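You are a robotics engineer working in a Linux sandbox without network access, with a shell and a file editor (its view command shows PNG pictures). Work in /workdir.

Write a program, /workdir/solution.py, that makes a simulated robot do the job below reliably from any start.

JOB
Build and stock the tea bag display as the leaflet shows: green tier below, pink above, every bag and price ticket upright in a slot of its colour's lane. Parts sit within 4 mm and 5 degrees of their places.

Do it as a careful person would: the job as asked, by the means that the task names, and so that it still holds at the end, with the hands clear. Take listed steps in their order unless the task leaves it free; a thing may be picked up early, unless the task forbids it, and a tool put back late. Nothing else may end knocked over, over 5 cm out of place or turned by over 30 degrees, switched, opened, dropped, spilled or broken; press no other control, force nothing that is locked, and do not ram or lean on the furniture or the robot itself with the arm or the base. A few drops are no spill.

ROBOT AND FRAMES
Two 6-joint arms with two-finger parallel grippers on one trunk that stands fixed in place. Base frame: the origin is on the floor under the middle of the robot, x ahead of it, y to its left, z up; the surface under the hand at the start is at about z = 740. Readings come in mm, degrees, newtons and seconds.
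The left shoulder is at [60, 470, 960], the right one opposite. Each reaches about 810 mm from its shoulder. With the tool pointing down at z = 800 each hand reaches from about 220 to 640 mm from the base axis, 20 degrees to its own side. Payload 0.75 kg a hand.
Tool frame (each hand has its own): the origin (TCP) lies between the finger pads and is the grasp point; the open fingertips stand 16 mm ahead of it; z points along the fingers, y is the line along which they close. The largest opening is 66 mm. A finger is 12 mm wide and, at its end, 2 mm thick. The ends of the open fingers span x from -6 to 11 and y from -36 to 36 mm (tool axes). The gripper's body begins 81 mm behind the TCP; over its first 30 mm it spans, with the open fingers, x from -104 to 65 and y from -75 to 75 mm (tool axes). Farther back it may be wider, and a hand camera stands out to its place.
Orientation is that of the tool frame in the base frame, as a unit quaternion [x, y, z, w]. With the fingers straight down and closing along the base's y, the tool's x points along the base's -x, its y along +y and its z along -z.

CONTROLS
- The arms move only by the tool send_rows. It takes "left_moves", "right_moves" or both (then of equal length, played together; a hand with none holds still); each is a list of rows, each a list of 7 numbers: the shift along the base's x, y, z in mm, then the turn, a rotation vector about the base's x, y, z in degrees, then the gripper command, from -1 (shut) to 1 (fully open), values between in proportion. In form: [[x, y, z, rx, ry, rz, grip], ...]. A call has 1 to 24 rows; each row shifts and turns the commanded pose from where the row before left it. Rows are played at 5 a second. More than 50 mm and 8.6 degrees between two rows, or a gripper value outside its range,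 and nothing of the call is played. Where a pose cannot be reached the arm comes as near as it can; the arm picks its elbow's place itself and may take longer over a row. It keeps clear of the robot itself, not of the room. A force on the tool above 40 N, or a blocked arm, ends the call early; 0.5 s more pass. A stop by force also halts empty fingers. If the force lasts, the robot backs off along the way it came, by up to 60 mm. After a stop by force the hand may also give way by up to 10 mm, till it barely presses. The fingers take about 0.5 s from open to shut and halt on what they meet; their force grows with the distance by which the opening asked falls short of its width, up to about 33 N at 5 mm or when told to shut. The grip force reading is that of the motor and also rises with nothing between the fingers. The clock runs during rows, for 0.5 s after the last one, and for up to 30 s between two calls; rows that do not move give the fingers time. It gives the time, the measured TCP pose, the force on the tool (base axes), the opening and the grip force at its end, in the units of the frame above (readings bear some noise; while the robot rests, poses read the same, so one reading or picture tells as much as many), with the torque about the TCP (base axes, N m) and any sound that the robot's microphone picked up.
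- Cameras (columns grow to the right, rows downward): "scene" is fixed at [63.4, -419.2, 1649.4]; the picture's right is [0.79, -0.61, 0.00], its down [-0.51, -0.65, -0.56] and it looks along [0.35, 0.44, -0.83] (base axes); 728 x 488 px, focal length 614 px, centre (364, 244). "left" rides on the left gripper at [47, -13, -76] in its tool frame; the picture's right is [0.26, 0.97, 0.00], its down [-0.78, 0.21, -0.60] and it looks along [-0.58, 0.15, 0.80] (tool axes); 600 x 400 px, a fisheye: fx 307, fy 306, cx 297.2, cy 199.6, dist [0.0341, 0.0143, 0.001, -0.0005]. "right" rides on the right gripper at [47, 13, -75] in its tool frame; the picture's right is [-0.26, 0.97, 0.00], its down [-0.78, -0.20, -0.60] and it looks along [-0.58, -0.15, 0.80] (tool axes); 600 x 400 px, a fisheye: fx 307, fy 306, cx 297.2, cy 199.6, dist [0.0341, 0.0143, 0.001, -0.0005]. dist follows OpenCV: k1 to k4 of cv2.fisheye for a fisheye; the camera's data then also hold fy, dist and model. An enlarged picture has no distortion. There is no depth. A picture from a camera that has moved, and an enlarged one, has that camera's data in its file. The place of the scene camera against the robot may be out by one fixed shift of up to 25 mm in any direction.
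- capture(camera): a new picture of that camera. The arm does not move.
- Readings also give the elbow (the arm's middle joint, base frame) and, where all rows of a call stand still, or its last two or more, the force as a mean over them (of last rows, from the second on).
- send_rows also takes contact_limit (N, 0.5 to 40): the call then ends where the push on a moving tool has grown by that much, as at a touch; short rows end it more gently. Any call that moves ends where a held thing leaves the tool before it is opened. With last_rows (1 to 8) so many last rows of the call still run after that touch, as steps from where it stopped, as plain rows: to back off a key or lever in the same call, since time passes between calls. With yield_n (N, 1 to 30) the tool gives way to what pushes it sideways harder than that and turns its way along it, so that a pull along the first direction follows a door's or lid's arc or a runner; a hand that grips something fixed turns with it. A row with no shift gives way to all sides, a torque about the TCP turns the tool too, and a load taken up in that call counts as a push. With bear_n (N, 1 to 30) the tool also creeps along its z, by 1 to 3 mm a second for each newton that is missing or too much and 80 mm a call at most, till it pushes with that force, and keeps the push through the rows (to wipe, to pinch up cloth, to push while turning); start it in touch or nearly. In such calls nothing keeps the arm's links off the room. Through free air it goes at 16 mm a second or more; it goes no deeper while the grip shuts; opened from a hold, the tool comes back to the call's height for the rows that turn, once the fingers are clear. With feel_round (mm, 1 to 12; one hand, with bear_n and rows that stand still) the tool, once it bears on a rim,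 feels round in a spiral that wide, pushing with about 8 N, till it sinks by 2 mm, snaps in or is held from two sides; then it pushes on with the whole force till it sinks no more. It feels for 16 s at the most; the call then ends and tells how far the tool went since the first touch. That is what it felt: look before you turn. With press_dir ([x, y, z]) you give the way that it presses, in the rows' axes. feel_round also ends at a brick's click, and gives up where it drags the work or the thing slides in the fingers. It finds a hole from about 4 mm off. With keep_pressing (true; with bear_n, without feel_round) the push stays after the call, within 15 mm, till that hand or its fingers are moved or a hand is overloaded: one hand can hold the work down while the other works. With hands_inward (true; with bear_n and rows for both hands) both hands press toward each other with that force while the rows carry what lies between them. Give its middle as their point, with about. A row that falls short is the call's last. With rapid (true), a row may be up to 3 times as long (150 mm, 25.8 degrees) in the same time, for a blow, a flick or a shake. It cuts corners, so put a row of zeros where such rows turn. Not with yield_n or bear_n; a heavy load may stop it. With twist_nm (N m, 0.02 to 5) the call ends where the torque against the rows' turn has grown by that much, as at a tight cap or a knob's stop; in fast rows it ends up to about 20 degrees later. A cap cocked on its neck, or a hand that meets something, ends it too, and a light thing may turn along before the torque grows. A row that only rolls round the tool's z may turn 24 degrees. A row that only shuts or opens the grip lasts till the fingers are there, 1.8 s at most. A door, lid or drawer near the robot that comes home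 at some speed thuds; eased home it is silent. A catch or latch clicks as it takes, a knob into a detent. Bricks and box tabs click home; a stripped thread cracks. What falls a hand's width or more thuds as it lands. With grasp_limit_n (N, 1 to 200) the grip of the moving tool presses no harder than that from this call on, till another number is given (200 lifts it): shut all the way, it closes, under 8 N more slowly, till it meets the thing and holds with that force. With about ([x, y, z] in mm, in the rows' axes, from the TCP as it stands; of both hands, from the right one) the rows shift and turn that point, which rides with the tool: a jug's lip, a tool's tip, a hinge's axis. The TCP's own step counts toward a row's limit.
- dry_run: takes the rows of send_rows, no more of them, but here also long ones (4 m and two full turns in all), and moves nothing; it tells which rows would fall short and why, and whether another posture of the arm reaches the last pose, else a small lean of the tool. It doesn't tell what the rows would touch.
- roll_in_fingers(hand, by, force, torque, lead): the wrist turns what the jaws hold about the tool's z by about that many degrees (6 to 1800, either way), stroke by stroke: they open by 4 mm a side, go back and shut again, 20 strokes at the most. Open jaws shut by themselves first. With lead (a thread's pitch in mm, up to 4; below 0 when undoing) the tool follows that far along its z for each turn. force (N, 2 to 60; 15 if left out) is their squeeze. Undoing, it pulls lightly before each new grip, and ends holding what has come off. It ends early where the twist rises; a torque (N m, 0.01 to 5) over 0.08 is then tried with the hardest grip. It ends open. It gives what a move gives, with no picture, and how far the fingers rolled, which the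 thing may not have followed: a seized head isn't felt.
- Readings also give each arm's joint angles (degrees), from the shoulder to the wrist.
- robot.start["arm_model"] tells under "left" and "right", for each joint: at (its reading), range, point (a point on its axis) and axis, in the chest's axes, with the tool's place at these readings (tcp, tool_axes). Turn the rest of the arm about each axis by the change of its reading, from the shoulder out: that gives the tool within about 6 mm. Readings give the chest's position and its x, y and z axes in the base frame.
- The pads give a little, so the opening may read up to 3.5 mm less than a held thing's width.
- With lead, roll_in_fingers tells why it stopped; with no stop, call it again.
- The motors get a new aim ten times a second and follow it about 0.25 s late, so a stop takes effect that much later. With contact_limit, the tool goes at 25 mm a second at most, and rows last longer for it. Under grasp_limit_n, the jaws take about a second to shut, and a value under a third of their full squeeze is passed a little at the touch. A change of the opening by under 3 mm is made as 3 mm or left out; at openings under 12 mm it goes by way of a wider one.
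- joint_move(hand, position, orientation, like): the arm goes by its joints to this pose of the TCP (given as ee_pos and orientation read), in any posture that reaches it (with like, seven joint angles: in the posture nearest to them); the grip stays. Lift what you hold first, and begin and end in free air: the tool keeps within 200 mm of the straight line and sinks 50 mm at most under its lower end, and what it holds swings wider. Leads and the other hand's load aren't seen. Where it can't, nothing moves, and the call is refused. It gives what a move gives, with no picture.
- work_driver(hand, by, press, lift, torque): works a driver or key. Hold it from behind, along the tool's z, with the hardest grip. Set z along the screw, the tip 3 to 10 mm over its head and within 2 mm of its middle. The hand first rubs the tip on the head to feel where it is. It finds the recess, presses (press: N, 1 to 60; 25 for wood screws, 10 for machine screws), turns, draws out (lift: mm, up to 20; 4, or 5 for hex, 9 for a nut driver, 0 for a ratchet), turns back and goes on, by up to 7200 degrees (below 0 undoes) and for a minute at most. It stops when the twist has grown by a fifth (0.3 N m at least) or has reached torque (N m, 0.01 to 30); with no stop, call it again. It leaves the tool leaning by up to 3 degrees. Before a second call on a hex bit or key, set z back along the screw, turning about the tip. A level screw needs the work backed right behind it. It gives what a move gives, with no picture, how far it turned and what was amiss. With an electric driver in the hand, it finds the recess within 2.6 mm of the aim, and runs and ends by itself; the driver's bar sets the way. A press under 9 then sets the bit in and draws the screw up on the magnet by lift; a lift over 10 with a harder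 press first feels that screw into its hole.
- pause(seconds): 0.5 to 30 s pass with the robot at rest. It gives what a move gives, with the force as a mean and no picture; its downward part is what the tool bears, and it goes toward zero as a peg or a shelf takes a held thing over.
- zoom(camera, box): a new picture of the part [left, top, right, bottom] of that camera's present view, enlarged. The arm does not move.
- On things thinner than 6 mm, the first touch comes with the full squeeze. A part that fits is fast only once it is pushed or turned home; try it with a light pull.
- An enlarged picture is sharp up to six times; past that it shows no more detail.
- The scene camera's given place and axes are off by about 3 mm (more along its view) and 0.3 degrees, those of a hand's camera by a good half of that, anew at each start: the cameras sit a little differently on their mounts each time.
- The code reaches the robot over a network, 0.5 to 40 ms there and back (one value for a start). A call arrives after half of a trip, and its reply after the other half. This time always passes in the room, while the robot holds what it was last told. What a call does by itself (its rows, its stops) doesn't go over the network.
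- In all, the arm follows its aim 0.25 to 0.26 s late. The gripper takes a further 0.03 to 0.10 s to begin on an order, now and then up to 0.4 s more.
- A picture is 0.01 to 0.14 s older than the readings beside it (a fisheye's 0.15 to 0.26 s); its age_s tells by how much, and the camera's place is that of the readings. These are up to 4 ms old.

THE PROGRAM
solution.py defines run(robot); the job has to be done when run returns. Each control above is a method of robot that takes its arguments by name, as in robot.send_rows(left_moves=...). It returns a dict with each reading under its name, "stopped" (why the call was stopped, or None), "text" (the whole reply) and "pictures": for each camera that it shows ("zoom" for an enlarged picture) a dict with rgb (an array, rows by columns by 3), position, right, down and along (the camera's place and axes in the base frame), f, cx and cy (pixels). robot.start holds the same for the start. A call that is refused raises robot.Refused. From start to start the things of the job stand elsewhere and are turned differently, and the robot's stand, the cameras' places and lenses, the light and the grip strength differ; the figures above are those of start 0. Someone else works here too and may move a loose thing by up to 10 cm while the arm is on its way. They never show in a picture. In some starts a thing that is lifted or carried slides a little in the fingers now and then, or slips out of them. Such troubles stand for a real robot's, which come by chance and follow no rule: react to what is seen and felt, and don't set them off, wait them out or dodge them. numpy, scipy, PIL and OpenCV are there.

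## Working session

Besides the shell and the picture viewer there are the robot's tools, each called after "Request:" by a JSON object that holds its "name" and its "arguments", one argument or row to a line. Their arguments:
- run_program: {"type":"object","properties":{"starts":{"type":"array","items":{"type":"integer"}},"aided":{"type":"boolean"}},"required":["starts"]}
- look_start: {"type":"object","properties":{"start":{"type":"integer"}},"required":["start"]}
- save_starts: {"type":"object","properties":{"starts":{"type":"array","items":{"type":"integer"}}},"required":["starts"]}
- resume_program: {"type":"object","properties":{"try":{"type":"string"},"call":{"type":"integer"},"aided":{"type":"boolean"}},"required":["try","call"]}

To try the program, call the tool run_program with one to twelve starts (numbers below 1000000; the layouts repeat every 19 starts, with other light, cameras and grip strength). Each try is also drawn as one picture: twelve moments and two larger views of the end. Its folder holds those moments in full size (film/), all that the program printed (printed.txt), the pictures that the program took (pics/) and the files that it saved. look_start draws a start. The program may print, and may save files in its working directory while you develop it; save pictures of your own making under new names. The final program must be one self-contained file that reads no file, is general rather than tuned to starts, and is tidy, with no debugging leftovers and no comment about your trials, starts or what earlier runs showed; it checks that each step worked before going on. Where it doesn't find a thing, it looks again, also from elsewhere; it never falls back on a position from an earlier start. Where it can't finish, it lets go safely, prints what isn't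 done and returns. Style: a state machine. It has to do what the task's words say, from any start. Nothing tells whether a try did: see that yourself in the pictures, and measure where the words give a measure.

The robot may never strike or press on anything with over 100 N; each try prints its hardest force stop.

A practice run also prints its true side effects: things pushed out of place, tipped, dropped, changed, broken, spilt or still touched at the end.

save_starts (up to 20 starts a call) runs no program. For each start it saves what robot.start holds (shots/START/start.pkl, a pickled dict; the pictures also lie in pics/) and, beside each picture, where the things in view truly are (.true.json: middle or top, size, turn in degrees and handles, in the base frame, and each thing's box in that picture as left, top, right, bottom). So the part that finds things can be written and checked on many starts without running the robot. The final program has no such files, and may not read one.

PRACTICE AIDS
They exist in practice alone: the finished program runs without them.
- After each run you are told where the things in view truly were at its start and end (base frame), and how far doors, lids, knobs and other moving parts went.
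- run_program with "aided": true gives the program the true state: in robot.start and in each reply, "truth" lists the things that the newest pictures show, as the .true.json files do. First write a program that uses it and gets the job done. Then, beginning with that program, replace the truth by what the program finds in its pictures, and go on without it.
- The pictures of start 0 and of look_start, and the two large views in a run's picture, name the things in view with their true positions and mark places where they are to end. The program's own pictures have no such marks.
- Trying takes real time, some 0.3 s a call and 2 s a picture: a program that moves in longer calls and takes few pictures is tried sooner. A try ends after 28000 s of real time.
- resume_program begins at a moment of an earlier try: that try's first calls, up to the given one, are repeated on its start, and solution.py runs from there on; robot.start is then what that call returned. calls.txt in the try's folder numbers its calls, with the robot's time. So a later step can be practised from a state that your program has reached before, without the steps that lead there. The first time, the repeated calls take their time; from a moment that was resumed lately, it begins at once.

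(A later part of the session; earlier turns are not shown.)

```bash
cd /workdir && cat src/a_base.py src/c_parts.py
```

```text
"""Builds and stocks the two-tier tea bag display with a two-armed robot."""
import functools
import itertools
from dataclasses import dataclass, replace

import cv2
import numpy as np
from scipy.optimize import linear_sum_assignment
from scipy.spatial.transform import Rotation

UP = np.array([0.0, 0.0, 1.0])
HANDS = ("left", "right")


# ---------------------------------------------------------------- poses

def turn(axis, degrees):
    return Rotation.from_euler(axis, degrees, degrees=True).as_matrix()


def from_rotvec(degrees):
    return Rotation.from_rotvec(degrees, degrees=True).as_matrix()


def rotvec(rot):
    return Rotation.from_matrix(rot).as_rotvec(degrees=True)


def pose(place=(0, 0, 0), rot=None):
    out = np.eye(4)
    out[:3, 3] = place
    if rot is not None:
        out[:3, :3] = rot
    return out


def flat_pose(x, y, z, yaw):
    return pose((x, y, z), turn("z", yaw))


def inverse(a):
    return pose(-a[:3, :3].T @ a[:3, 3], a[:3, :3].T)


def apply(a, points):
    return np.asarray(points, float) @ a[:3, :3].T + a[:3, 3]


def shifted(a, by):
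    return pose(a[:3, 3] + np.asarray(by, float), a[:3, :3])


def gap(a, b):
    """Shift (mm) and turn (degrees) that lead from pose a to pose b, in base axes."""
    return np.r_[b[:3, 3] - a[:3, 3], rotvec(b[:3, :3] @ a[:3, :3].T)]


def moved(a, step):
    return pose(a[:3, 3] + step[:3], from_rotvec(step[3:]) @ a[:3, :3])


def yaw_of(a):
    return float(np.degrees(np.arctan2(a[1, 0] - a[0, 1], a[0, 0] + a[1, 1])))


def lean_of(a):
    return float(np.degrees(np.arccos(np.clip(a[2, 2], -1, 1))))


def norm(v):
    return float(np.linalg.norm(v))


def unit(v):
    return np.asarray(v, float) / norm(v)


# ---------------------------------------------------------------- the things (x to the back, y to the left)

TABLE_Z = 740.0
LANES = {"red": 83.0, "yellow": 0.0, "blue": -83.0}
TAGS = tuple(LANES)
SOCKETS = [(x, y) for y in (145.0, -145.0) for x in (50.0, -50.0)]
STOREY = 139.0
ON_TABLE = np.array([1, 1, 0, 0, 0, 0.4])


@dataclass(frozen=True)
class Kind:
    """How one kind of part is handled. Its faces are pinched, along its own x."""

    name: str
    grip_height: float
    thickness: float
    opening: float
    squeeze: float
    rise: float
    aim: float
    press: float
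    play: tuple
    room: float = 2.5
    steepest: float = 50.0
    twist: float = 0.0
    offsets: tuple = (0,)
    spins: tuple = (0,)
    leans: tuple = (0,)


BAG = Kind("tea bag", grip_height=100, thickness=8, opening=28, squeeze=14, rise=35, aim=1.4, press=-2,
           play=(1.2, 1.0, 0.5, 0.4, 0.8, 1.5), leans=(0, 5))
POST = Kind("post", grip_height=125, thickness=20, opening=38, squeeze=20, rise=38, aim=1.1, press=5,
            play=(0.3, 0.3, 0.5, 0.7, 0.7, 0), spins=tuple(range(0, 360, 20)))
TICKET = Kind("price ticket", grip_height=46, thickness=2.3, opening=34, squeeze=30, rise=28, aim=0.7, press=1,
              play=(0.3, 0.5, 0.5, 0.3, 4, 1.2), room=-4, steepest=34, twist=2, leans=(0, 4, 8, 13))
TIER = Kind("tier", grip_height=44, thickness=30, opening=43, squeeze=200, rise=32, aim=1.2, press=4,
            play=(1, 1, 0.7, 0.3, 0.3, 0.4), steepest=45, offsets=(0, 11, -11, 72, -72, 83, -83))


class Thing(Body):
    """A part, or a holder of parts. Its hull is what the hands and their loads keep clear of."""

    def __init__(self, name, shape, hull, marks=(), kind=None, colour=None):
        super().__init__(name, shape, np.eye(4))
        self.hull, self.marks, self.kind, self.colour = hull, list(marks), kind, colour
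        self.seats, self.seat, self.checked, self.found, self.redone = [], None, False, False, 0

    def __str__(self):
        return self.name if self.colour is None else f"{self.colour} {self.name}"

    @property
    def opening(self):
        return self.kind.opening if self.seat is None else self.seat.opening

    def stance(self):
        """The pose in which it is picked up: the fingers set a ticket upright in its slot."""
        if self.seat is None or self.kind is not TICKET:
            return self.world()
        lean, pivot = rotvec((inverse(self.seat.world()) @ self.world())[:3, :3])[1], UP * self.seat.depth / 2
        return self.world() @ pose(pivot, turn("y", -lean)) @ pose(-pivot)

    def family(self):
        return [self] + [t for seat in self.seats if seat.part for t in seat.part.family()]

    def all_marks(self):
        """The colours to look for, with what stands on it; a tier on top hides all else."""
        parts = [seat for seat in self.seats if seat.part]
        for seat in parts:
            if seat.kind is TIER:
                return [(x, y, z + STOREY, *rest) for x, y, z, *rest in seat.part.all_marks()]
        return self.marks + [mark for seat in parts for mark in part_marks(seat.kind, *seat.place[:3, 3])]

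    def set_found(self, found):
        for member in self.family():
            member.found = found

    def root(self):
        return self if self.parent is None else self.parent.root()

    def sit_on(self, seat):
        if self.seat is not None:
            self.seat.part = None
        self.seat, self.checked = seat, False
        if seat is not None:
            seat.part = self

    def add_seat(self, kind, place, depth, colour=None, opening=None, play=None):
        self.seats.append(Seat(self, kind, pose(place), depth, opening or kind.opening, colour, play or kind.play))


@dataclass(eq=False)
class Seat:
    """A place for one part: on a holder, or on the table. The fingers have room for `opening` there."""

    holder: Thing
    kind: Kind
    place: np.ndarray
    depth: float
    opening: float
    colour: str = None
    play: tuple = None
    part: Thing = None

    def world(self):
        return self.place if self.holder is None else self.holder.world() @ self.place

    stance = world

    def suits(self, part):
        return part.kind is self.kind and part.colour == self.colour

    def errors(self):
        """How far (mm, degrees) the part's middle is from where it should be."""
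        off, middle = inverse(self.world()) @ self.part.world(), self.part.hull.middle
        return norm(apply(off, middle) - middle), lean_of(off) if self.kind is POST else norm(rotvec(off[:3, :3]))

    def holds_well(self):
        shift, angle = self.errors()
        return shift < 12 if self.holder is None else shift < 3.3 and angle < 4

    def filled(self):
        return self.part is not None and self.suits(self.part) and self.part.checked


def block(half_x, half_y, top):
    return Shape().box((-half_x, half_x), (-half_y, half_y), (0, top), "hidden", False).done()


def make_tier(colour):
    shape = Shape()
    for x, y in SOCKETS:
        shape.cylinder(x, y, 15.55, (17.9 if colour == "green" else 0, 40), colour)
        if colour == "green":
            shape.cylinder(x, y, 14.5, (0, 17.9), "black", False)
    for side in (1, -1):
        shape.box((side * 52, side * 63.95), (-131.9, 131.9), (15.3, 28.5), colour)
        shape.box((-40, 40), (side * 130, side * 149.9), (14.8, 28.9), colour)
    shape.box((-53, 53), (-131, 131), (18, 22), colour, False)
    if colour == "green":  # its back takes on the colour of what lies behind it
        shape.box((63, 64.4), (-132, 132), (15, 28.3), "hidden", False)
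    for lane, y in LANES.items():
        shape.box((-9.4, 9.4), (y - 29.9, y + 29.9), (22.2, 41.9), lane)
        for side in (1, -1):
            shape.box((side * 12, side * 38), (y - 40, y + 40), (22, 42), colour, False)
        if colour == "pink":
            shape.box((-64.1, -53), (y - 29.3, y + 29.3), (28.5, 39.8), colour)
        else:
            shape.box((-64.4, -63), (y - 31, y + 31), (15, 28.8), "hidden", False)
    marks = [(0, y + along, 42, (lane,), 2) for lane, y in LANES.items() for along in (-18, 0, 18)]
    marks += [(x, y, 30, (colour,), 1) for x in (-57, -25, 25, 57) for y in (-140, -83, 0, 83, 140)]
    tier = Thing("tier", shape.done(), block(65.5, 160.5, 43), marks, TIER, colour)
    for x in (25, -25):
        for lane, y in LANES.items():
            tier.add_seat(BAG, (x, y, 22.5), 19.5, lane)
    if colour == "green":
        for x, y in SOCKETS:
            tier.add_seat(POST, (x, y, 22), 18)
        tier.add_seat(TIER, (0, 0, STOREY), 18, "pink")
    else:
        for lane, y in LANES.items():
            tier.add_seat(TICKET, (-58.5, y, 29), 11, lane, opening=9.5)
    return tier


def part_shape(kind, colour):
    if kind is BAG:
        shape = Shape().box((-3.9, 3.9), (-20.7, 20.7), (78.3, 103.5), colour)
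        shape.box((-1, 1), (-35, 35), (0, 100), "white", False)
        return shape.box((-6, 6), (-30, 30), (0, 65), "white", False).done()
    if kind is POST:
        return Shape().cylinder(0, 0, 10.05, (3, 132), colour).done()
    return Shape().box((-1.15, 1.15), (-24.6, 24.6), (0, 44), colour).done()


def make_part(kind):
    if kind is BAG:
        hull = Shape().box((-8, 8), (-36, 36), (0, 70), "hidden").box((-1.5, 1.5), (-36, 36), (70, 102), "hidden")
        hull.box((-4, 4), (-21, 21), (78, 106), "hidden").done()
    elif kind is POST:
        hull = Shape().cylinder(0, 0, 10, (0, 135), "hidden").done()
    else:
        hull = block(1.5, 25, 44)
    return Thing(kind.name, part_shape(kind, "white"), hull, kind=kind)


def part_marks(kind, x, y, z):
    """What a part that stands at (x, y, z) on a holder looks like, whatever its colour."""
    if kind is BAG:
        return [(x, y + side, z + 100, TAGS, 1) for side in (-12, 12)]
    if kind is POST:
        return [(x, y, z + height, ("white",), 1) for height in (45, 90, 130)]
    return [(x, y + side, z + height, TAGS, 0.5) for side in (-18, 0, 18) for height in (24, 40)]


def make_caddy():
    shape = Shape().box((-135.7, 135.7), (-46.3, 46.3), (0, 1), "white")
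    places = (np.arange(6) - 2.5) * 46
    for x in places:
        shape.box((x - 13, x + 13), (-40.3, 40.3), (1, 23.6), "white")
    marks = [(x, y, 12, ("white",), 0.25) for x in places for y in (-36, 36)]
    caddy = Thing("caddy", shape.done(), block(136, 46, 26), marks)
    for x in places:
        caddy.add_seat(BAG, (x, 0, 6), 20)
    return caddy


def make_post_stand():
    shape = Shape().box((-45, 45), (-45, 45), (0, 8), "brown", False)
    places = [(x, y) for x in (-24, 24) for y in (-24, 24)]
    for x, y in places:
        shape.cylinder(x, y, 16, (0, 32), "brown", False)
    marks = [(x, y, 10, ("brown",), 0.4) for x in (-42, 0, 42) for y in (-42, 0, 42)]
    marks += [(x, y, 138, ("white",), -0.5) for x, y in ((-55, 0), (55, 0), (0, 55), (0, -55), (0, 0))]
    stand = Thing("post stand", shape.done(), block(45, 45, 32), marks)
    for x, y in places:
        stand.add_seat(POST, (x, y, 8), 24)
    return stand


def make_ticket_stand():
    shape = Shape().box((-58, 58), (-34, 34), (0, 6), "brown", False)
    places = (-44, 0, 44)
    for x in places:
        shape.box((x - 5, x + 5), (-29, 29), (0, 18), "brown", False)
    marks = [(x, y, 30, ("brown",), 0.5) for x in places for y in (-38, 38)]
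    stand = Thing("ticket stand", shape.done(), block(58, 34, 19), marks)
    for x in places:
        stand.add_seat(TICKET, (x, 0, 6), 12, play=(2.5, 2, 0.5, 0.3, 5, 3))
    return stand


def make_leaflet():
    """The room taken by the leaflet, which leans back from its foot."""
    hull = Shape()
    for low in range(0, 320, 40):
        hull.box((low * 0.2, 140), (-225, 225), (low, low + 40), "hidden", False)
    return Thing("leaflet", None, hull.done())
```

```bash
cd /workdir && cat src/f_sight.py src/e_plan.py
```

```text
# ---------------------------------------------------------------- keeping track of the things

def agrees(tally, share=0.6, least=8):
    return tally[0] >= max(least, share * tally[1])


def disagrees(tally):
    return tally[1] >= 24 and tally[0] < 0.4 * tally[1]


class Table:
    """Everything on the table, and what the hands' cameras have shown of it."""

    IN_SEAT = np.array([0.5, 0.3, 0.1, 0.15, 0.3, 0.4])
    SLIDE = (0.2, 0.7, 5, 0.7, 0.3, 0.3)
    NARROW, WIDE = (3.5, 1.5), (10, 6, 3, 1.5)

    def __init__(self):
        self.belief = Belief()
        self.green, self.pink = make_tier("green"), make_tier("pink")
        self.stores = [make_caddy(), make_caddy(), make_post_stand(), make_ticket_stand()]
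        self.holders = [self.green, self.pink] + self.stores
        self.leaflet = make_leaflet()
        self.parts = []
        for holder in self.holders:
            self.belief.add(holder, ON_TABLE)
        for seat in (seat for store in self.stores for seat in store.seats):
            self.parts.append(self.belief.add(make_part(seat.kind), self.IN_SEAT))
            self.assume_seated(self.parts[-1], seat)

    def things(self, without=()):
        return [t for t in self.holders + self.parts + [self.leaflet] if t.found and t not in without]

    def missing(self):
        return [t for t in self.holders + self.parts if not t.found and t.parent is None]

    def lose(self, thing):
        """Notes that a thing is no longer where it was."""
        self.belief.put(thing, thing.world(), None, ON_TABLE)
        thing.sit_on(None)
        thing.set_found(False)

    def assume_seated(self, part, seat):
        part.sit_on(seat)
        self.belief.put(part, seat.place, seat.holder, self.IN_SEAT)

    def targets(self, view):
        eye = view.pose()[:3, 3]
        return [t for t in self.things() if t.shape is not None and len(t.shape.rims)
                and norm(apply(t.world(), t.shape.middle) - eye) < 560 and view.may_show(t)]

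    def look(self, arm):
        """Takes a picture and corrects the belief by it."""
        self.view = arm.view()
        self.register(arm)

    def register(self, arm):
        view, belief = self.view, self.belief
        targets = self.targets(view)
        fixed = [t for t in targets if t.parent is None]
        for holder in fixed:
            belief.loosen(holder, ON_TABLE * 0.08)
        doubt = min([norm(belief.doubt(t, arm.camera, t.place())) for t in fixed], default=0)
        before = belief.snapshot()
        if doubt > 4:
            self.tallies = self.fit_trusted(targets, self.WIDE, belief.swing(view, targets, min(doubt / 2, 9)))
        else:
            self.tallies = self.fit_trusted(targets, self.NARROW)
        if not agrees(self.tally(targets), 0.6):
            first, tallies, merit = belief.snapshot(), self.tallies, self.merit(targets)
            belief.restore(before)
            belief.loosen(arm.hand, arm.HAND_SPREAD * 2)
            for holder in fixed:
                belief.loosen(holder, ON_TABLE * 1.5)
            self.tallies = self.fit_trusted(targets, self.WIDE, belief.swing(view, targets, 4))
            if self.merit(targets) < merit + 10:
                belief.restore(first)
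                self.tallies = tallies
        if arm.load is not None:
            self.follow_slide(arm.load)

    def follow_slide(self, part):
        """A held part may have slid down in the fingers."""
        before, tallies, height = self.belief.snapshot(), self.tallies, part.place()[2]
        slides = [np.array([0, 0, -down, 0, 0, 0]) for down in (0, 4, 8, 12)]
        self.refit(part, self.SLIDE, slides, UP * part.kind.grip_height, share=0.5, gain=6)
        if part.kind is not TIER and part.place()[2] > height - 2.5:
            self.belief.restore(before)
            self.tallies = tallies

    def fit_trusted(self, targets, reaches, guess=None):
        """Fits the last picture, leaving out the things that are not where they were."""
        before = self.belief.snapshot()
        tallies = self.belief.fit([self.view], targets, reaches, guess)
        trusted = [t for t in targets if not disagrees(tallies[t])]
        if len(trusted) < len(targets):
            self.belief.restore(before)
            tallies.update(self.belief.fit([self.view], trusted, reaches, guess))
        return tallies

    def tally(self, things):
        return sum((self.tallies.get(t, 0) for t in things), np.zeros(2, int))

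    def has_moved(self, holder):
        good, tested = self.tally(holder.family())
        return tested >= 60 and good < 0.45 * tested

    def merit(self, things):
        good, tested = self.tally(things)
        return 2 * good - tested + 20 * good / max(tested, 1)

    def refit(self, thing, spread, guesses=(np.zeros(6),), pivot=None, reaches=(4, 2, 1.5), share=0.6, least=8,
              gain=-np.inf):
        """Lets one thing move in the last picture, from each guess. True if it then lies on its edges.

        The new pose is kept only if its merit is higher by `gain`.
        """
        family, before, tallies = thing.family(), self.belief.snapshot(), self.tallies
        best = (self.merit(family) + gain, tallies, before)
        for guess in guesses:
            self.belief.restore(before)
            self.belief.loosen(thing, spread, pivot)
            state = np.zeros(len(self.belief.cov))
            state[thing.columns] = guess
            self.tallies = tallies | self.belief.fit([self.view], family, reaches, state)
            if agrees(self.tally(family), share, least) and self.merit(family) > best[0]:
                best = (self.merit(family), self.tallies, self.belief.snapshot())
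        self.tallies = best[1]
        self.belief.restore(best[2])
        return agrees(self.tally(family), share, least)

    def recheck(self, part, just_set=True):
        """Measures anew, in the last picture, how a part stands. False if it does not show there."""
        if part.parent is None:
            return self.refit(part, ON_TABLE * 3, reaches=self.WIDE, share=0.55)
        farthest = 0 if part.kind is not TICKET else 20 if part.parent in self.stores else 10
        leans = sorted(range(-farthest, farthest + 1, 5), key=abs)
        guesses = [np.array([0, 0, 0, 0, lean - rotvec(part.pose[:3, :3])[1], 0]) for lean in leans]
        self.refit(part, part.seat.play, guesses, share=0.45)
        if just_set and not agrees(self.tally([part]), 0.7):
            self.try_riding_high(part)
        return agrees(self.tally([part]), 0.45)

    def try_riding_high(self, part):
        """A part may have caught on the rim of its seat, at one end or at both."""
        before, tallies, depth = self.belief.snapshot(), self.tallies, part.seat.depth
        askew = min(np.degrees(depth / 2 / part.hull.high[1]), 6)
        guesses = [np.array([0, 0, depth * up, askew * side, 0, 0]) for up, side in ((0.5, 1), (0.5, -1), (1, 0))]
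        self.refit(part, (0.5, 1.5, depth / 2, askew, 0.5, 0.5), guesses, share=0.7, least=20, gain=12)
        off = gap(part.seat.place, part.pose)
        if off[2] > depth + 1.5 or (abs(off[3]) < 0.6 * askew and off[2] < 0.8 * depth):
            self.belief.restore(before)
            self.tallies = tallies

    def find(self, thing):
        return self.find_seated(thing) or (thing in self.holders and self.locate(thing))

    def find_seated(self, part):
        """Tries a lost part in each empty seat that the last picture shows."""
        fits, before = [], self.belief.snapshot()
        seats = [seat for holder in self.holders if holder.found for seat in holder.seats]
        for seat in (seat for seat in seats if seat.kind is part.kind and seat.part is None):
            part.set_found(True)
            self.assume_seated(part, seat)
            self.tallies[part] = np.zeros(2, int)
            if self.view.may_show(part) and self.recheck(part) and agrees(self.tallies[part], 0.7, 14):
                fits.append((self.merit([part]), seat, self.belief.snapshot()))
            self.belief.restore(before)
            part.sit_on(None)
        part.set_found(bool(fits))
        if fits:
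            _, seat, after = max(fits, key=lambda fit: fit[0])
            self.belief.restore(after)
            part.sit_on(seat)
        return part.found

    def locate(self, holder):
        """Searches the last picture for a holder that stands on the table, first where it was last."""
        view, family, store = self.view, holder.family(), holder in self.stores
        enough = 0.65 if store or len(family) == 1 else 0.4
        x, y = view.on_level(view.centre, TABLE_Z)[:2]
        places = [(1, holder.pose)] if view.may_show(holder) and lean_of(holder.pose) < 0.1 else []
        places += candidates([view], holder.all_marks(), (x - 260, x + 260, y - 300, y + 300), np.arange(-60, 61, 4), 3)
        for score, place in places:
            if score < enough or distances(self.things(family), place[None, :3, 3] + UP * 20)[0] < 15:
                continue
            before = self.belief.snapshot()
            self.belief.put(holder, place, None, ON_TABLE * 25)
            for thing in family:
                thing.found = True
                if thing.kind in (BAG, TICKET) and not thing.checked:
                    self.read_colour(thing)
            tallies = self.belief.fit([view], self.targets(view), (12, 8, 4, 2))
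            own = [tallies.get(t, np.zeros(2)) for t in family if len(t.shape.rims)]
            if store:
                fits = agrees(sum(own), 0.7, min(34, 11 * len(own))) and all(agrees(tally, 0.4, 4) for tally in own)
            else:
                fits = agrees(sum(own), 0.7, 60)
            if fits:
                self.tallies.update(tallies)
                return True
            self.belief.restore(before)
            holder.set_found(False)
        return False

    def read_colour(self, part):
        spots = skin((-6, -14, part.kind.grip_height - 6), (6, 14, part.kind.grip_height + 2), 3)
        pixels = self.view.project(apply(part.world(), spots))
        part.colour = max(TAGS, key=lambda colour: self.view.share_at(pixels, MATERIALS.index(colour)).sum())
        part.shape = part_shape(part.kind, part.colour)


# ---------------------------------------------------------------- keeping clear

def skin(low, high, spacing):
    """Points all over the surface of a box."""
    axes = [np.linspace(a, b, int(np.ceil((b - a) / spacing)) + 1) for a, b in zip(low, high)]
    grid = np.stack(np.meshgrid(*axes, indexing="ij"), -1).reshape(-1, 3)
    return grid[(np.isclose(grid, low) | np.isclose(grid, high)).any(1)]


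HAND_BODY = np.vstack([skin((-20, -75, -105), (20, 75, -81), 19), skin((20, -26, -100), (65, 26, -75), 18),
                       skin((-106, -28, -150), (-20, 28, -103), 20), skin((-119, -28, -150), (-106, 28, -114), 19)])


def hand_points(opening):
    """Points on the gripper, in tool axes."""
    fingers = []
    for z in (16, 8, 0, -10, -20, -32, -44, -56, -68):
        grown, thick = min((16 - z) / 71, 1), min(2 + 0.4 * (16 - z), 25)
        for x in np.linspace(-6 - 24 * grown, 11 + 19 * grown, 2 + int(3 * grown)):
            fingers += [(x, side * (opening / 2 + y), z) for side in (1, -1) for y in (0, thick)]
    return np.vstack([fingers, HAND_BODY])


def hull_points(thing):
    hull = thing.hull
    if len(hull.cylinders):
        radius, angles = hull.cylinders[0, 2], np.arange(8) * np.pi / 4
        return np.array([(radius * np.cos(a), radius * np.sin(a), z)
                         for a in angles for z in np.linspace(hull.low[2], hull.high[2], 10)])
    return np.vstack([skin(low, high, 15) for low, high in zip(hull.lows, hull.highs)])


def distances(things, points, radii=0.0, cap=30.0):
    """From each ball to the table or the nearest hull, up to a cap."""
    radii = np.broadcast_to(radii, len(points))
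    nearest = np.minimum(points[:, 2] - TABLE_Z - radii, cap)
    for thing in things:
        hull, world = thing.hull, thing.world()
        half = np.abs(world[:3, :3]) @ (hull.high - hull.low) / 2 + cap
        off = np.abs(points - apply(world, hull.middle))
        near = np.flatnonzero((off - half).max(1) < radii)
        if len(near):
            local = apply(inverse(world), points[near])[:, None]
            out = np.maximum(hull.lows - local, local - hull.highs)
            if len(hull.cylinders):
                out[..., 0] = np.linalg.norm(local[..., :2], axis=-1) - hull.cylinders[:, 2]
                out[..., 1] = -np.inf
            apart = np.linalg.norm(np.maximum(out, 0), axis=-1) + np.minimum(out.max(-1), 0)
            nearest[near] = np.minimum(nearest[near], apart.min(1) - radii[near])
    return nearest


def clearances(arm, postures, points, things):
    """For each posture, how near the forearm and the points (tool axes) come to anything."""
    along = np.array([[0, 0.6, 0.4, 0], [0, 0.4, 0.6, 0], [0, 0.2, 0.8, 0], [0, 0, 1, 0], [0, 0, 0.7, 0.3]])
    radii = np.r_[30, 30, 38, 42, 38, np.zeros(len(points))]
    chains = [arm.link.chain(q) for q in postures]
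    balls = np.concatenate([np.vstack([along @ joints, apply(tool, points)]) for joints, tool, _ in chains])
    return distances(things, balls, np.tile(radii, len(chains))).reshape(len(chains), -1).min(1)


def sweep(start, goal):
    return np.linspace(start, goal, int(np.abs((goal - start) * (6, 6, 4, 2, 2, 2)).max() / 9) + 2)


def exits_from(arm, tool):
    """Ways out of a pose: none, straight ones, and a rise after which the shoulder lifts the arm."""
    home = unit((arm.link.shoulder - tool[:3, 3]) * (1, 1, 0))
    asides = [np.zeros(3)] + [way * far for way in (home, np.array([-1.0, 0, 0])) for far in (50, 110)]
    asides += [np.array([0, side * 70.0, 0]) for side in (1, -1)]
    heights = (0, 25, 45, 65, 90, 125, 170)
    lines = [arm.line(tool, shifted(tool, aside + UP * up)) for aside in asides for up in heights]
    lifts = [np.vstack([line, sweep(line[-1], line[-1] - (0, by, 0, 0, 0, 0))[1:]])
             for line in lines[:3] if line is not None for by in (7, 14, 22)]
    return [arm.joints_for(tool)[None]] + [line for line in lines[1:] if line is not None] + lifts


def find_route(arm, goal, points, things):
    """Stretches of joint angles that take the tool to the goal pose, clear of all things."""
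    ends = [arm.tool(), goal]
    if arm.link.slack(arm.joints_for(goal)) < 0.6:
        raise Trouble(f"the {arm.name} cannot reach")
    exits = [exits_from(arm, end) for end in ends]
    at_ends = clearances(arm, [ways[0][0] for ways in exits], points, things) - 1.0
    straight = arm.line(*ends)
    if straight is not None and norm(gap(*ends)[:3]) < 150:
        if clearances(arm, straight, points, things).min() >= min(*at_ends, 8):
            return [straight]

    @functools.cache
    def room(end, index):
        return clearances(arm, exits[end][index], points, things)

    def exit_clear(end, index, margin):
        return room(end, index).min() >= min(at_ends[end], margin, 8) and (index == 0 or room(end, index)[-1] >= margin)

    def length(pair):
        out, back = exits[0][pair[0]], exits[1][pair[1]]
        steps = np.diff([out[0], out[-1], back[-1], back[0]], axis=0) * (6, 5, 3, 1, 1, 1)
        return np.linalg.norm(steps, axis=1).sum() + 40 * np.count_nonzero(pair)

    pairs = sorted(itertools.product(*(range(len(ways)) for ways in exits)), key=length)
    for margin, tries in ((22, 120), (10, 600), (4, 2000)):
        usable = (pair for pair in pairs if exit_clear(0, pair[0], margin) and exit_clear(1, pair[1], margin))
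        for first, last in itertools.islice(usable, tries):
            across = sweep(exits[0][first][-1], exits[1][last][-1])
            ramp = np.arange(len(across)) * 2.0
            need = np.minimum(np.minimum(at_ends[0] + ramp + 99 * first, at_ends[1] + ramp[::-1] + 99 * last), margin)
            if all((clearances(arm, across[part], points, things) >= need[part]).all()
                   for part in (slice(None, None, 6), slice(None))):
                return [s for s in (exits[0][first], across, exits[1][last][::-1]) if len(s) > 1]
    raise Trouble(f"the {arm.name} finds no free way")


# ---------------------------------------------------------------- choosing a grip

@dataclass(frozen=True)
class Grip:
    """A pinch of a part's faces, with the wrist tilted to the arm's own side in their plane."""

    tilt: float
    camera_above: bool
    offset: float

    def in_part(self, kind, arm):
        down = turn("z", arm.outward * (90 if self.camera_above else -90)) @ np.diag([-1.0, 1, -1])
        return pose((0, self.offset, kind.grip_height), turn("x", -arm.outward * self.tilt) @ down)

    def cost(self):
        view = ((self.tilt - 22) / 22) ** 2 if self.camera_above else 3 + (self.tilt / 25) ** 2
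        return view + (max(self.tilt - 35, 0) / 7) ** 2 + (self.offset / 18) ** 2


def grips_for(kind):
    return [Grip(tilt, above, offset) for offset in kind.offsets for above in (True, False)
            for tilt in (0, 8, 15, 22, 28, 34, 40, 45, 50) if tilt <= kind.steepest]


def grip_costs(arm, spot, things=None):
    """For each grip: how ill it suits a part or a seat, and the best turn of the part's frame.

    A round part may be spun; a part that is picked up may be tipped towards the robot in its slot.
    """
    kind, grips, points = spot.kind, grips_for(spot.kind), hand_points(spot.opening)
    angles = list(itertools.product(kind.spins, kind.leans if isinstance(spot, Thing) else (0,)))
    turns = np.array([pose(rot=spin("z", about) @ spin("y", -lean)) for about, lean in angles])
    costs = np.full((len(grips), len(turns)), np.inf)
    for i, grip in enumerate(grips):
        found = []
        for j, (_, lean) in enumerate(angles):
            tool = spot.stance() @ turns[j] @ grip.in_part(kind, arm)
            postures = [arm.link.solve(t) for t in (tool, shifted(tool, UP * kind.rise))]
            slack = min(arm.link.slack(q) for q in postures)
            if slack > 1.2:
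                found.append((6 / slack + lean + (postures[0][3] / 60) ** 2 + (postures[0][5] / 200) ** 2, j, postures))
        for cost, j, postures in sorted(found, key=lambda f: f[0])[:None if things else 1]:
            if cost < costs[i].min():
                room = clearances(arm, postures, points, things).min() if things else 30.0
                costs[i, j] = cost + 16 / (room + 1 - kind.room) if room > kind.room else np.inf
    return costs.min(1), turns[costs.argmin(1)]
```

```bash
cd /workdir && python3 brief.py 023_start107 | cut -c1-330 | head -24
```

```text
l pink tier t15: GR... 29.7 *check_grip c45
r green tier t22: GR... 29.7 *check_grip c60 AL IN [-1.9 0.4 0.8] [-1.6 0.7 3.1] V17 [194 248] seat [-1.1 0.2 0. 0. 0. 0. ] AL. IN [2.3 -0.3 4.6] V19 [244 311] seat [1.4 -0.3 -0. 0. 0. 0.1]
r pink tier t22: V20 [264 316] seat [1.8 -0.7 -0. 0. 0. 0.1] GR. 29.7 *check_grip c93 AL. IN [2. 1.3 3.5] V24 [247 305] seat [1.5 1.1 0. 0. 0. 0.2]
l blue t40: V25 [32 37] seat [-0.2 0. -0. -0. -0. 0. ] GR. 7.3 AL. IN [0.2 -1.2 4.1] [1.1 0.1 2.8] [0.9 0.5 1.5] [2.4 0.4 3.5] [1.3 0.8 -1.2] [0.1 -1.4 2.3] [1.9 0.8 1.3] V28 [26 35] seat [-0.9 0.7 0. -0. -0.7 0.1]
l yellow t22: V29 [37 39] seat [0.7 0.2 0. -0. 0.2 0.2] GR. 7.7 AL. IN [-0.9 0.3 -0.1] [-0.6 0.3 1.8] V32 [27 34] seat [1.1 0.3 0. 0. 0.3 -0.2]
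r red t15: V33 [50 50] seat [0. 0. 0. 0. -0. -0.] GR.... 7.3 AL. IN [0.4 -0.3 0.2] [1.2 0.7 -0.1] V36 [33 36] seat [-0.4 0.2 0. 0.1 -0.5 0.1]
r red t15: V37 [35 37] seat [-0.3 0.1 0. -0. -0.1 -0.1] GR. 7.3 AL. IN [-0.3 0.4 -0.9] [0.6 1.2 -1.] [-0.2 -0. -0.6] V40 [48 51] seat [-0.9 -0.7 0. 0.1 -0.2 -0. ]
l blue t28: V41 [36 37] seat [-0.3 -0. 0. 0. -0.1 -0. ] GR. 7.3 AL.. IN [0.6 -4.1 9.] *unjam c209 AL. IN [0.5 0.4 7.2] [0.8 -2.9 9.8] *unjam c214 AL. IN [0. -2.1 5.] [-0.6 -4.9 10.] *unjam c219 AL. IN [1.3 -1. 3.3] [0.6 -4.6 8.9] [-1.6 -1.4 1.9] [-0.8 -1.5 2.1] [-1.1 -1.1 2.2] [0.4 -0.8 4.4] V47 [22 48] seat [0.2 -2.8 0. 0. -0.1
r blue t8: V48 [37 46] seat [0.5 -13.2 1.7 6.1 0.1 2.8] GR. 7.3 AL. IN [0.3 -0.1 -1.4] [1.9 -0.3 5.9] [1.9 -0.4 3.1] [0.7 -0.6 2.8] V51 [16 40] seat [-0.4 -0.6 0. 0. -0.4 0.2] J:blue [ 0.3 -0.6 5.6 5. -0.4 0.8] [39 43] err 7.5 5.1 REDO
r blue t8: V52 [37 45] seat [-0.5 -10.8 3.5 5.9 -0.5 1.1] GR... 7.3 AL. IN [0.2 0.8 0.7] [2.8 0.3 7.1] [2.9 0.1 2.9] [0.5 -0.5 2.4] V55 [14 37] seat [1. -0.3 -0. 0. 0. 0. ] J:blue [ 0.3 -0.2 4.9 5.5 -0.7 1.3] [39 41] err 7.0 5.7 REDO
r blue t8: V56 [34 46] seat [-1.1 -11.5 2. 6.6 -0.9 1.8] GR.... 7.3 AL. IN [0.9 -0.5 0.5] [1.3 -1.1 5.2] [2.7 0.9 4.] [2.6 0.9 3.8] [2.4 0.5 3.6] [1.6 -0.4 3.2] [1.8 -1.7 2.2] [2.2 -2.3 1.6] V59 [23 40] seat [1.8 -2.6 0. 0. -0.2 0.3] J:blue [ 2.8 -2.9 3.3 3.6 -0.6 0.7] [43 46] err 7.4 3.8 REDO
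r blue t8: V60 [37 42] seat [1.6 -10.5 1.4 4.4 -0.7 1. ] GR... 7.3 AL. IN [-0.8 0.3 -0.] [0.5 -0.2 5.3] V64 [10 36] seat [0.3 0.2 0. 0. 0. 0. ] *search c316 J:blue [-0.5 -0.4 1.7 6.9 -0.5 0.2] [0 0] err 7.0 6.9 
l yellow t15: GR.. 7.3 AL. IN [3.1 -0.8 8.4] [3.3 -0.8 11.6] *unjam c337 AL. IN [1.5 0.1 0.3] [0.2 -0.5 0.2] V70 [37 51] seat [-1.1 0.3 0. -0.1 -0.6 -0.1]
r post t34: V71 [30 30] seat [-0.2 -0.1 -0. 0. -0.1 0. ] GR.. 18.5 AL....... IN [-0.4 1.2 -0.7] [-0.5 1.6 1.4] [1.1 2.7 5.7] V75 [29 30] seat [0.8 0.9 -0. -0.4 0.3 0. ]
r post t15: V76 [31 31] seat [0.4 -0.1 -0. 0.1 0.2 0. ] GR.. 18.5 AL... IN [0. 1. 1.] [1.2 0.5 1.1] [0.5 0.9 1.8] V79 [35 35] seat [0.2 -0. -0. 0. 0.1 0. ]
r post t28: V80 [27 30] seat [-0. 0.1 -0. -0. 0. 0. ] GR. 18.5 AL. IN [0.6 -1.3 -3.6] [-0.9 2.2 2.5] [-1.2 1.6 2.9] V83 [29 30] seat [-0. 0.6 -0. -0.3 -0. 0. ]
r post t22: V84 [23 33] seat [0.3 0.3 -0.1 -0.1 0.1 0. ] GR. 17.8 AL. IN [0.1 -0.8 -1.] [0.1 0.2 -0.6] [0.4 -0.2 0.6] V87 [23 31] seat [-0.1 -0.2 -0. 0.1 -0.1 0. ] *inspect c439 J:blue [-1.2 0.2 5.8 14.1 -0.8 0.8] [35 39] err 13.5 14.1 
r pink tier t22: GR.. 29.7 *check_grip c462 AL. IN [1.2 -0.4 0.9] [-0.6 0.7 1.5] [0.1 0.6 3.5] V95 [239 302] seat [0. 0.3 0.2 0. 0.1 0. ]
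r blue t15: V96 [21 27] seat [0.2 -0.1 0. 0. 0.1 -0.4] GR. 7.3 AL. IN [0.5 0.3 -0.2] [1.4 0.1 0.4] [1.3 -1.1 0.6] [1. -0.2 0.6] V99 [36 37] seat [0.6 -0.2 0. 0. -0.2 0.4]
r yellow t15: V100 [37 39] seat [0.5 -0. 0.1 0. 0.1 -0.1] GR. 7.3 AL.. IN [0.2 -0.3 1.2] [0.4 -0.8 0.1] V103 [31 36] seat [0.7 -0.9 0. 0. -0.1 -0.5]
l red t22: V104 [36 37] seat [-0.6 -0.1 0.1 0. -0.3 0. ] GR. 7.3 AL. IN [1.1 1.7 -1.1] [-0.5 0.1 1.8] V107 [28 35] seat [-0.1 0.5 -0. -0.1 0.2 -0.2]
l red t15: V108 [15 49] seat [1.3 0.4 0.1 -0.1 0.2 0. ] GR.. 7.7 AL. IN [0.8 0.1 4.] [-0. 0.3 0.6] [0.3 -0.3 1.8] V111 [41 50] seat [0.3 -0.9 0. -0.1 0.1 -0.4]
r yellow t15: V112 [38 39] seat [1. -0.1 0.1 0. 0.2 0. ] GR. 7.7 AL... IN [0.7 0.4 1.] [0.2 1.2 1.5] [-0.1 1.1 0.5] V115 [44 50] seat [0.2 1.5 0. 0. -0. 0.2]
```

```bash
cd /workdir && cat src/d_arm.py
```

```text
# ---------------------------------------------------------------- the arms

class Trouble(Exception):
    """Something did not go as planned."""


def spin(axis, degrees):
    c, s = np.cos(np.radians(degrees)), np.sin(np.radians(degrees))
    if axis == "y":
        return np.array([[c, 0, s], [0, 1, 0], [-s, 0, c]])
    return np.array([[c, -s, 0], [s, c, 0], [0, 0, 1]])


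class Linkage:
    """An arm's kinematics. Joints: swing, shoulder, elbow, forearm, wrist, roll.

    `errors` are those of the six joints' zeros, the shoulder's place and the three lengths.
    """

    USED = [0, 1, 3, 4, 5, 6]

    def __init__(self, start, side):
        model = start["arm_model"][side]
        points, at = np.array(model["point"])[self.USED], np.array(model["at"])[self.USED]
        self.limits = np.array(model["range"])[self.USED]
        self.sign = float(np.sign(model["axis"][0][2]))
        self.shoulder = points[1] + start["chest position"]
        upper = points[2] - points[1]
        self.lengths = np.array([norm(upper), norm(points[4] - points[2]), norm(model["tcp"] - points[4])])
        outward = upper @ spin("z", self.sign * at[0])[:, 0]
        self.kink = np.degrees(np.arctan2(outward, upper[2])) - at[1]
        self.errors = np.zeros(12)

    def chain(self, joints):
        """Shoulder, elbow, wrist and TCP; the tool's pose; the joints' axes."""
        q, lengths = joints + self.errors[:6], self.lengths + self.errors[9:]
        base = spin("z", self.sign * q[0])
        fore = base @ spin("y", q[1] + q[2]) @ spin("z", self.sign * q[3])
        tool = fore @ spin("y", q[4]) @ spin("z", self.sign * q[5])
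        links = np.array([base @ spin("y", q[1] + self.kink)[:, 2], fore[:, 2], tool[:, 2]]) * lengths[:, None]
        points = np.cumsum(np.vstack([self.shoulder + self.errors[6:9], links]), 0)
        axes = np.array([self.sign * UP, base[:, 1], base[:, 1], self.sign * fore[:, 2], fore[:, 1],
                         self.sign * tool[:, 2]])
        return points, pose(points[3], tool), axes

    def forward(self, joints):
        return self.chain(joints)[1]

    def solve(self, tool):
        """Joint angles with the elbow up and the wrist bent downward, or None if out of reach."""
        upper, fore, last = self.lengths + self.errors[9:]
        wrist = tool[:3, 3] - tool[:3, 2] * last - self.shoulder - self.errors[6:9]
        bend = (wrist @ wrist - upper ** 2 - fore ** 2) / (2 * upper * fore)
        if abs(bend) >= 1:
            return None
        bend = np.arccos(bend)
        swing = np.degrees(np.arctan2(wrist[1], wrist[0]))
        lean = np.degrees(np.arccos(wrist[2] / norm(wrist)) - np.arctan2(fore * np.sin(bend), upper + fore * np.cos(bend)))
        rest = (spin("z", swing) @ spin("y", lean + np.degrees(bend))).T @ tool[:3, :3]
        forearm, roll = np.degrees([np.arctan2(rest[1, 2], rest[0, 2]), np.arctan2(rest[2, 1], -rest[2, 0])])
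        return np.array([self.sign * swing, lean - self.kink, np.degrees(bend) + self.kink, self.sign * forearm,
                         np.degrees(np.arccos(np.clip(rest[2, 2], -1, 1))), self.sign * roll]) - self.errors[:6]

    def slack(self, joints):
        """Degrees to the nearest joint limit or singular posture."""
        if joints is None:
            return -np.inf
        return min((joints - self.limits[:, 0]).min(), (self.limits[:, 1] - joints).min(),
                   (joints[2] - self.kink - 14) / 2, (joints[4] - 15) / 3, (100 - abs(joints[3])) / 3)


class Arm(Body):
    """One arm with its hand and camera. The errors of its linkage are learnt from every picture."""

    unknowns = 12
    ERROR_SPREAD = [1.5, 0.6, 0.6, 3.5, 2.0, 3.5, 4, 2, 1.5, 2, 2, 1]
    HAND_SPREAD = np.array([0.4, 0.4, 0.5, 0.13, 0.13, 0.13])
    PLAY = np.array([0.3, 0.78, 0.5, 0.16, 0.16, 0.32])
    LEARNING = np.array([0.6, 0.7, 0.35, 0.3, 0.2, 0.4])

    def __init__(self, robot, side, belief):
        self.robot, self.side, self.belief = robot, side, belief
        self.nominal, self.link = Linkage(robot.start, side), Linkage(robot.start, side)
        self.outward = -self.link.sign
        reading = self.reading(robot.start)
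        self.joints, self.opening = self.nominal.solve(reading), robot.start[f"{side}_opening"]
        super().__init__(f"{side} arm", None, reading)
        picture = robot.start["pictures"][side]
        self.gains, self.mount = white_balance(picture["rgb"]), inverse(reading) @ camera_pose(picture)
        belief.add(self, self.ERROR_SPREAD)
        self.hand = belief.add(Body(f"{side} hand", None, np.eye(4), self), self.HAND_SPREAD)
        self.camera = belief.add(Body(f"{side} camera", None, self.mount, self.hand), [1.3] * 3 + [0.17] * 3)
        self.command, self.grip, self.stopped = reading, 1.0, None
        self.sides, self.extra_lag = np.ones(6), np.zeros((2, 6))
        self.load = None

    def state(self):
        return self.link.errors

    def set_state(self, state, step):
        self.link.errors = state + step
        self.pose = self.link.forward(self.joints)

    def own_twists(self):
        points, _, axes = self.link.chain(self.joints)
        axes, links = np.radians(axes), np.diff(points, axis=0)
        shifts = np.vstack([np.eye(3), links / np.linalg.norm(links, axis=1)[:, None]])
        return np.block([[np.cross(points[[0, 0, 1, 2, 2, 2]], axes), axes], [shifts, np.zeros((6, 3))]]).T

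    def reading(self, reply):
        return pose(reply[f"{self.side}_ee_pos"], Rotation.from_quat(reply[f"{self.side}_orientation"]).as_matrix())

    def tool(self):
        return self.hand.world()

    def joints_for(self, tool):
        return self.link.solve(tool @ inverse(self.hand.pose))

    def view(self):
        picture = self.robot.capture(camera=self.side)["pictures"][self.side]
        self._stand_at(pose(self.nominal.forward(self.joints)[:3, 3], (camera_pose(picture) @ inverse(self.mount))[:3, :3]))
        return View(picture, self.gains, self.camera, np.eye(4))

    def _stand_at(self, reading):
        before, joints = self.pose, self.nominal.solve(reading)
        self.joints = self.joints if joints is None else joints
        self.pose = self.link.forward(self.joints)
        step = gap(before, self.pose)
        keep = np.exp(-(norm(step[:3]) + 3 * norm(step[3:])) / 120)
        self.hand.pose = pose(self.hand.pose[:3, 3] * keep, from_rotvec(rotvec(self.hand.pose[:3, :3]) * keep))
        self.belief.fade(self.hand, keep)
        self.belief.loosen(self.hand, self.HAND_SPREAD * np.sqrt(1 - keep ** 2))

    def holds(self, part):
        return 0.6 * part.kind.thickness < self.opening < part.kind.thickness + 2

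    def take(self, reply):
        self._stand_at(self.reading(reply))
        self.opening, self.stopped = reply[f"{self.side}_opening"], reply["stopped"]
        if self.stopped:
            self.command = self.nominal.forward(self.joints + self._lag(self.joints, self.sides * 0))

    def _lag(self, joints, sides):
        """How far a joint's command has to lead it, against friction and weight."""
        points, tool, axes = self.nominal.chain(joints)
        levers = np.linalg.norm(points[1:3, :2] - points[0, :2], axis=1)
        hanging = axes @ np.cross(UP, tool[:3, 2])
        sag = np.array([0, levers[1] / 390, (levers[1] - levers[0]) / 480, 0.5 * hanging[3], 0.3 * hanging[4], 0])
        return self.PLAY * sides - sag + np.where(sides > 0, *self.extra_lag) * np.abs(sides)

    def _send(self, rows, **options):
        self.take(self.robot.send_rows(**{f"{self.side}_moves": [list(map(float, r)) for r in rows]}, **options))
        if self.stopped:
            raise Trouble(f"the {self.name} was stopped: {self.stopped}")
        if self.load is not None and not self.holds(self.load):
            raise Trouble(f"the {self.load} has left the fingers")

    def jump(self, joints):
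        """A move by the joints through free air."""
        self.sides = np.sign(joints - self.joints)
        self.command = self.nominal.forward(joints + self._lag(joints, self.sides))
        self.sync()

    def sync(self):
        """Rows are relative, so the robot's command drifts; this sets it outright."""
        place, rot = self.command[:3, 3], Rotation.from_matrix(self.command[:3, :3])
        like = np.insert(self.nominal.solve(self.command), 2, 0.0)
        self.take(self.robot.joint_move(hand=self.side, position=place.tolist(), orientation=rot.as_quat().tolist(),
                                        like=like.tolist()))

    def line(self, start, goal):
        """Joint angles along the straight line between two tool poses, or None if out of reach."""
        step = gap(start, goal)
        count = int(max(norm(step[:3]) / 12, norm(step[3:]) / 4)) + 2
        path = [self.joints_for(moved(start, step * t)) for t in np.linspace(0, 1, count)]
        if min(self.link.slack(q) for q in path[1:]) < 0.6 or path[0] is None:
            return None
        return np.array(path) if np.abs(np.diff(path, axis=0)).max() < 30 else None

    def _timed(self, path, pace):
        """Joint angles for the rows of one stretch: slow at both ends, at most `pace` mm a row."""
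        tools = [self.nominal.forward(q) for q in path]
        steps = np.array([gap(a, b) for a, b in zip(tools, tools[1:])])
        lengths = np.max([np.linalg.norm(steps[:, :3], axis=1), 6 * np.linalg.norm(steps[:, 3:], axis=1),
                          3 * np.abs(np.diff(path, axis=0)).max(1)], axis=0)
        along = np.r_[0, np.cumsum(lengths + 1e-9)]
        for count in itertools.count(1):
            rank = np.arange(count)
            sizes = np.minimum(np.minimum(1.5 * 2.5 ** rank, 0.25 * 2.2 ** rank[::-1]), pace)
            if sizes.sum() >= along[-1] and count > 3:
                marks = np.cumsum(sizes) / sizes.sum() * along[-1]
                return np.column_stack([np.interp(marks, along, column) for column in path.T])

    def follow(self, stretches, pace=36, free=True):
        """Moves along joint paths, leading each joint by its lag."""
        targets = np.vstack([self.joints] + [self._timed(path, pace) for path in stretches])
        commands, held, moving = [], self.nominal.solve(self.command), np.ptp(targets, axis=0) > 0.06
        for before, target in zip(targets, targets[1:]):
            sides = np.where(moving & (target != before), np.sign(target - before), self.sides)
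            if not commands and (sides != self.sides).any():
                commands.append(np.where(moving, before + self._lag(before, sides), held))
            self.sides = sides
            commands.append(np.where(moving, target + self._lag(target, sides), held))
        rows = []
        for joints in commands:
            command = self.nominal.forward(np.clip(joints, *self.link.limits.T))
            step = gap(self.command, command)
            count = int(max(norm(step[:3]) / 49, norm(step[3:]) / 8.5)) + 1
            rows += [[*step / count, self.grip]] * count
            self.command = command
        for part in np.array_split(rows, (len(rows) + 23) // 24):
            self._send(part)
        if free:
            lead = np.clip(targets[-1] - self.joints, -0.5, 0.5) * moving * self.LEARNING
            self.extra_lag[(self.sides < 0) * 1, np.arange(6)] += lead
            self.extra_lag = np.clip(self.extra_lag, -0.8, 0.8)

    def move(self, goal, pace=12, free=True):
        """Takes the tool straight to a pose."""
        path = self.line(self.tool(), goal)
        if path is None:
            raise Trouble(f"the {self.name} cannot reach")
        self.follow([path], pace, free)

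    def miss(self, goal, point):
        """How far a point (tool axes) is from where the goal pose would put it."""
        return apply(self.tool(), point) - apply(goal, point)

    def settle(self, goal, point=(0, 0, 0), within=1.0, tries=6):
        """Moves to a pose through free air and corrects until the point is in place."""
        short = np.zeros(3)
        for tried in range(tries):
            allowed = within * (1 + 0.12 * tried)
            if norm(self.miss(goal, point) * (1, 1, 0.3)) < allowed and norm(gap(self.tool(), goal)[3:]) < allowed:
                return
            self.move(goal)
            before, short = short, gap(self.tool(), goal)[:3]
            if tried > 1 and min(norm(before), norm(short)) > 6 and before @ short > 0:
                raise Trouble(f"something holds up the {self.name}")

    def set_opening(self, opening):
        grip = opening / 33 - 1
        if abs(grip - self.grip) > 0.01:
            self.grip = grip
            self._send([[0] * 6 + [grip]])

    def shut(self, squeeze):
        self.grip = -1.0
        self._send([[0] * 6 + [-1]] * 3, grasp_limit_n=squeeze)
```

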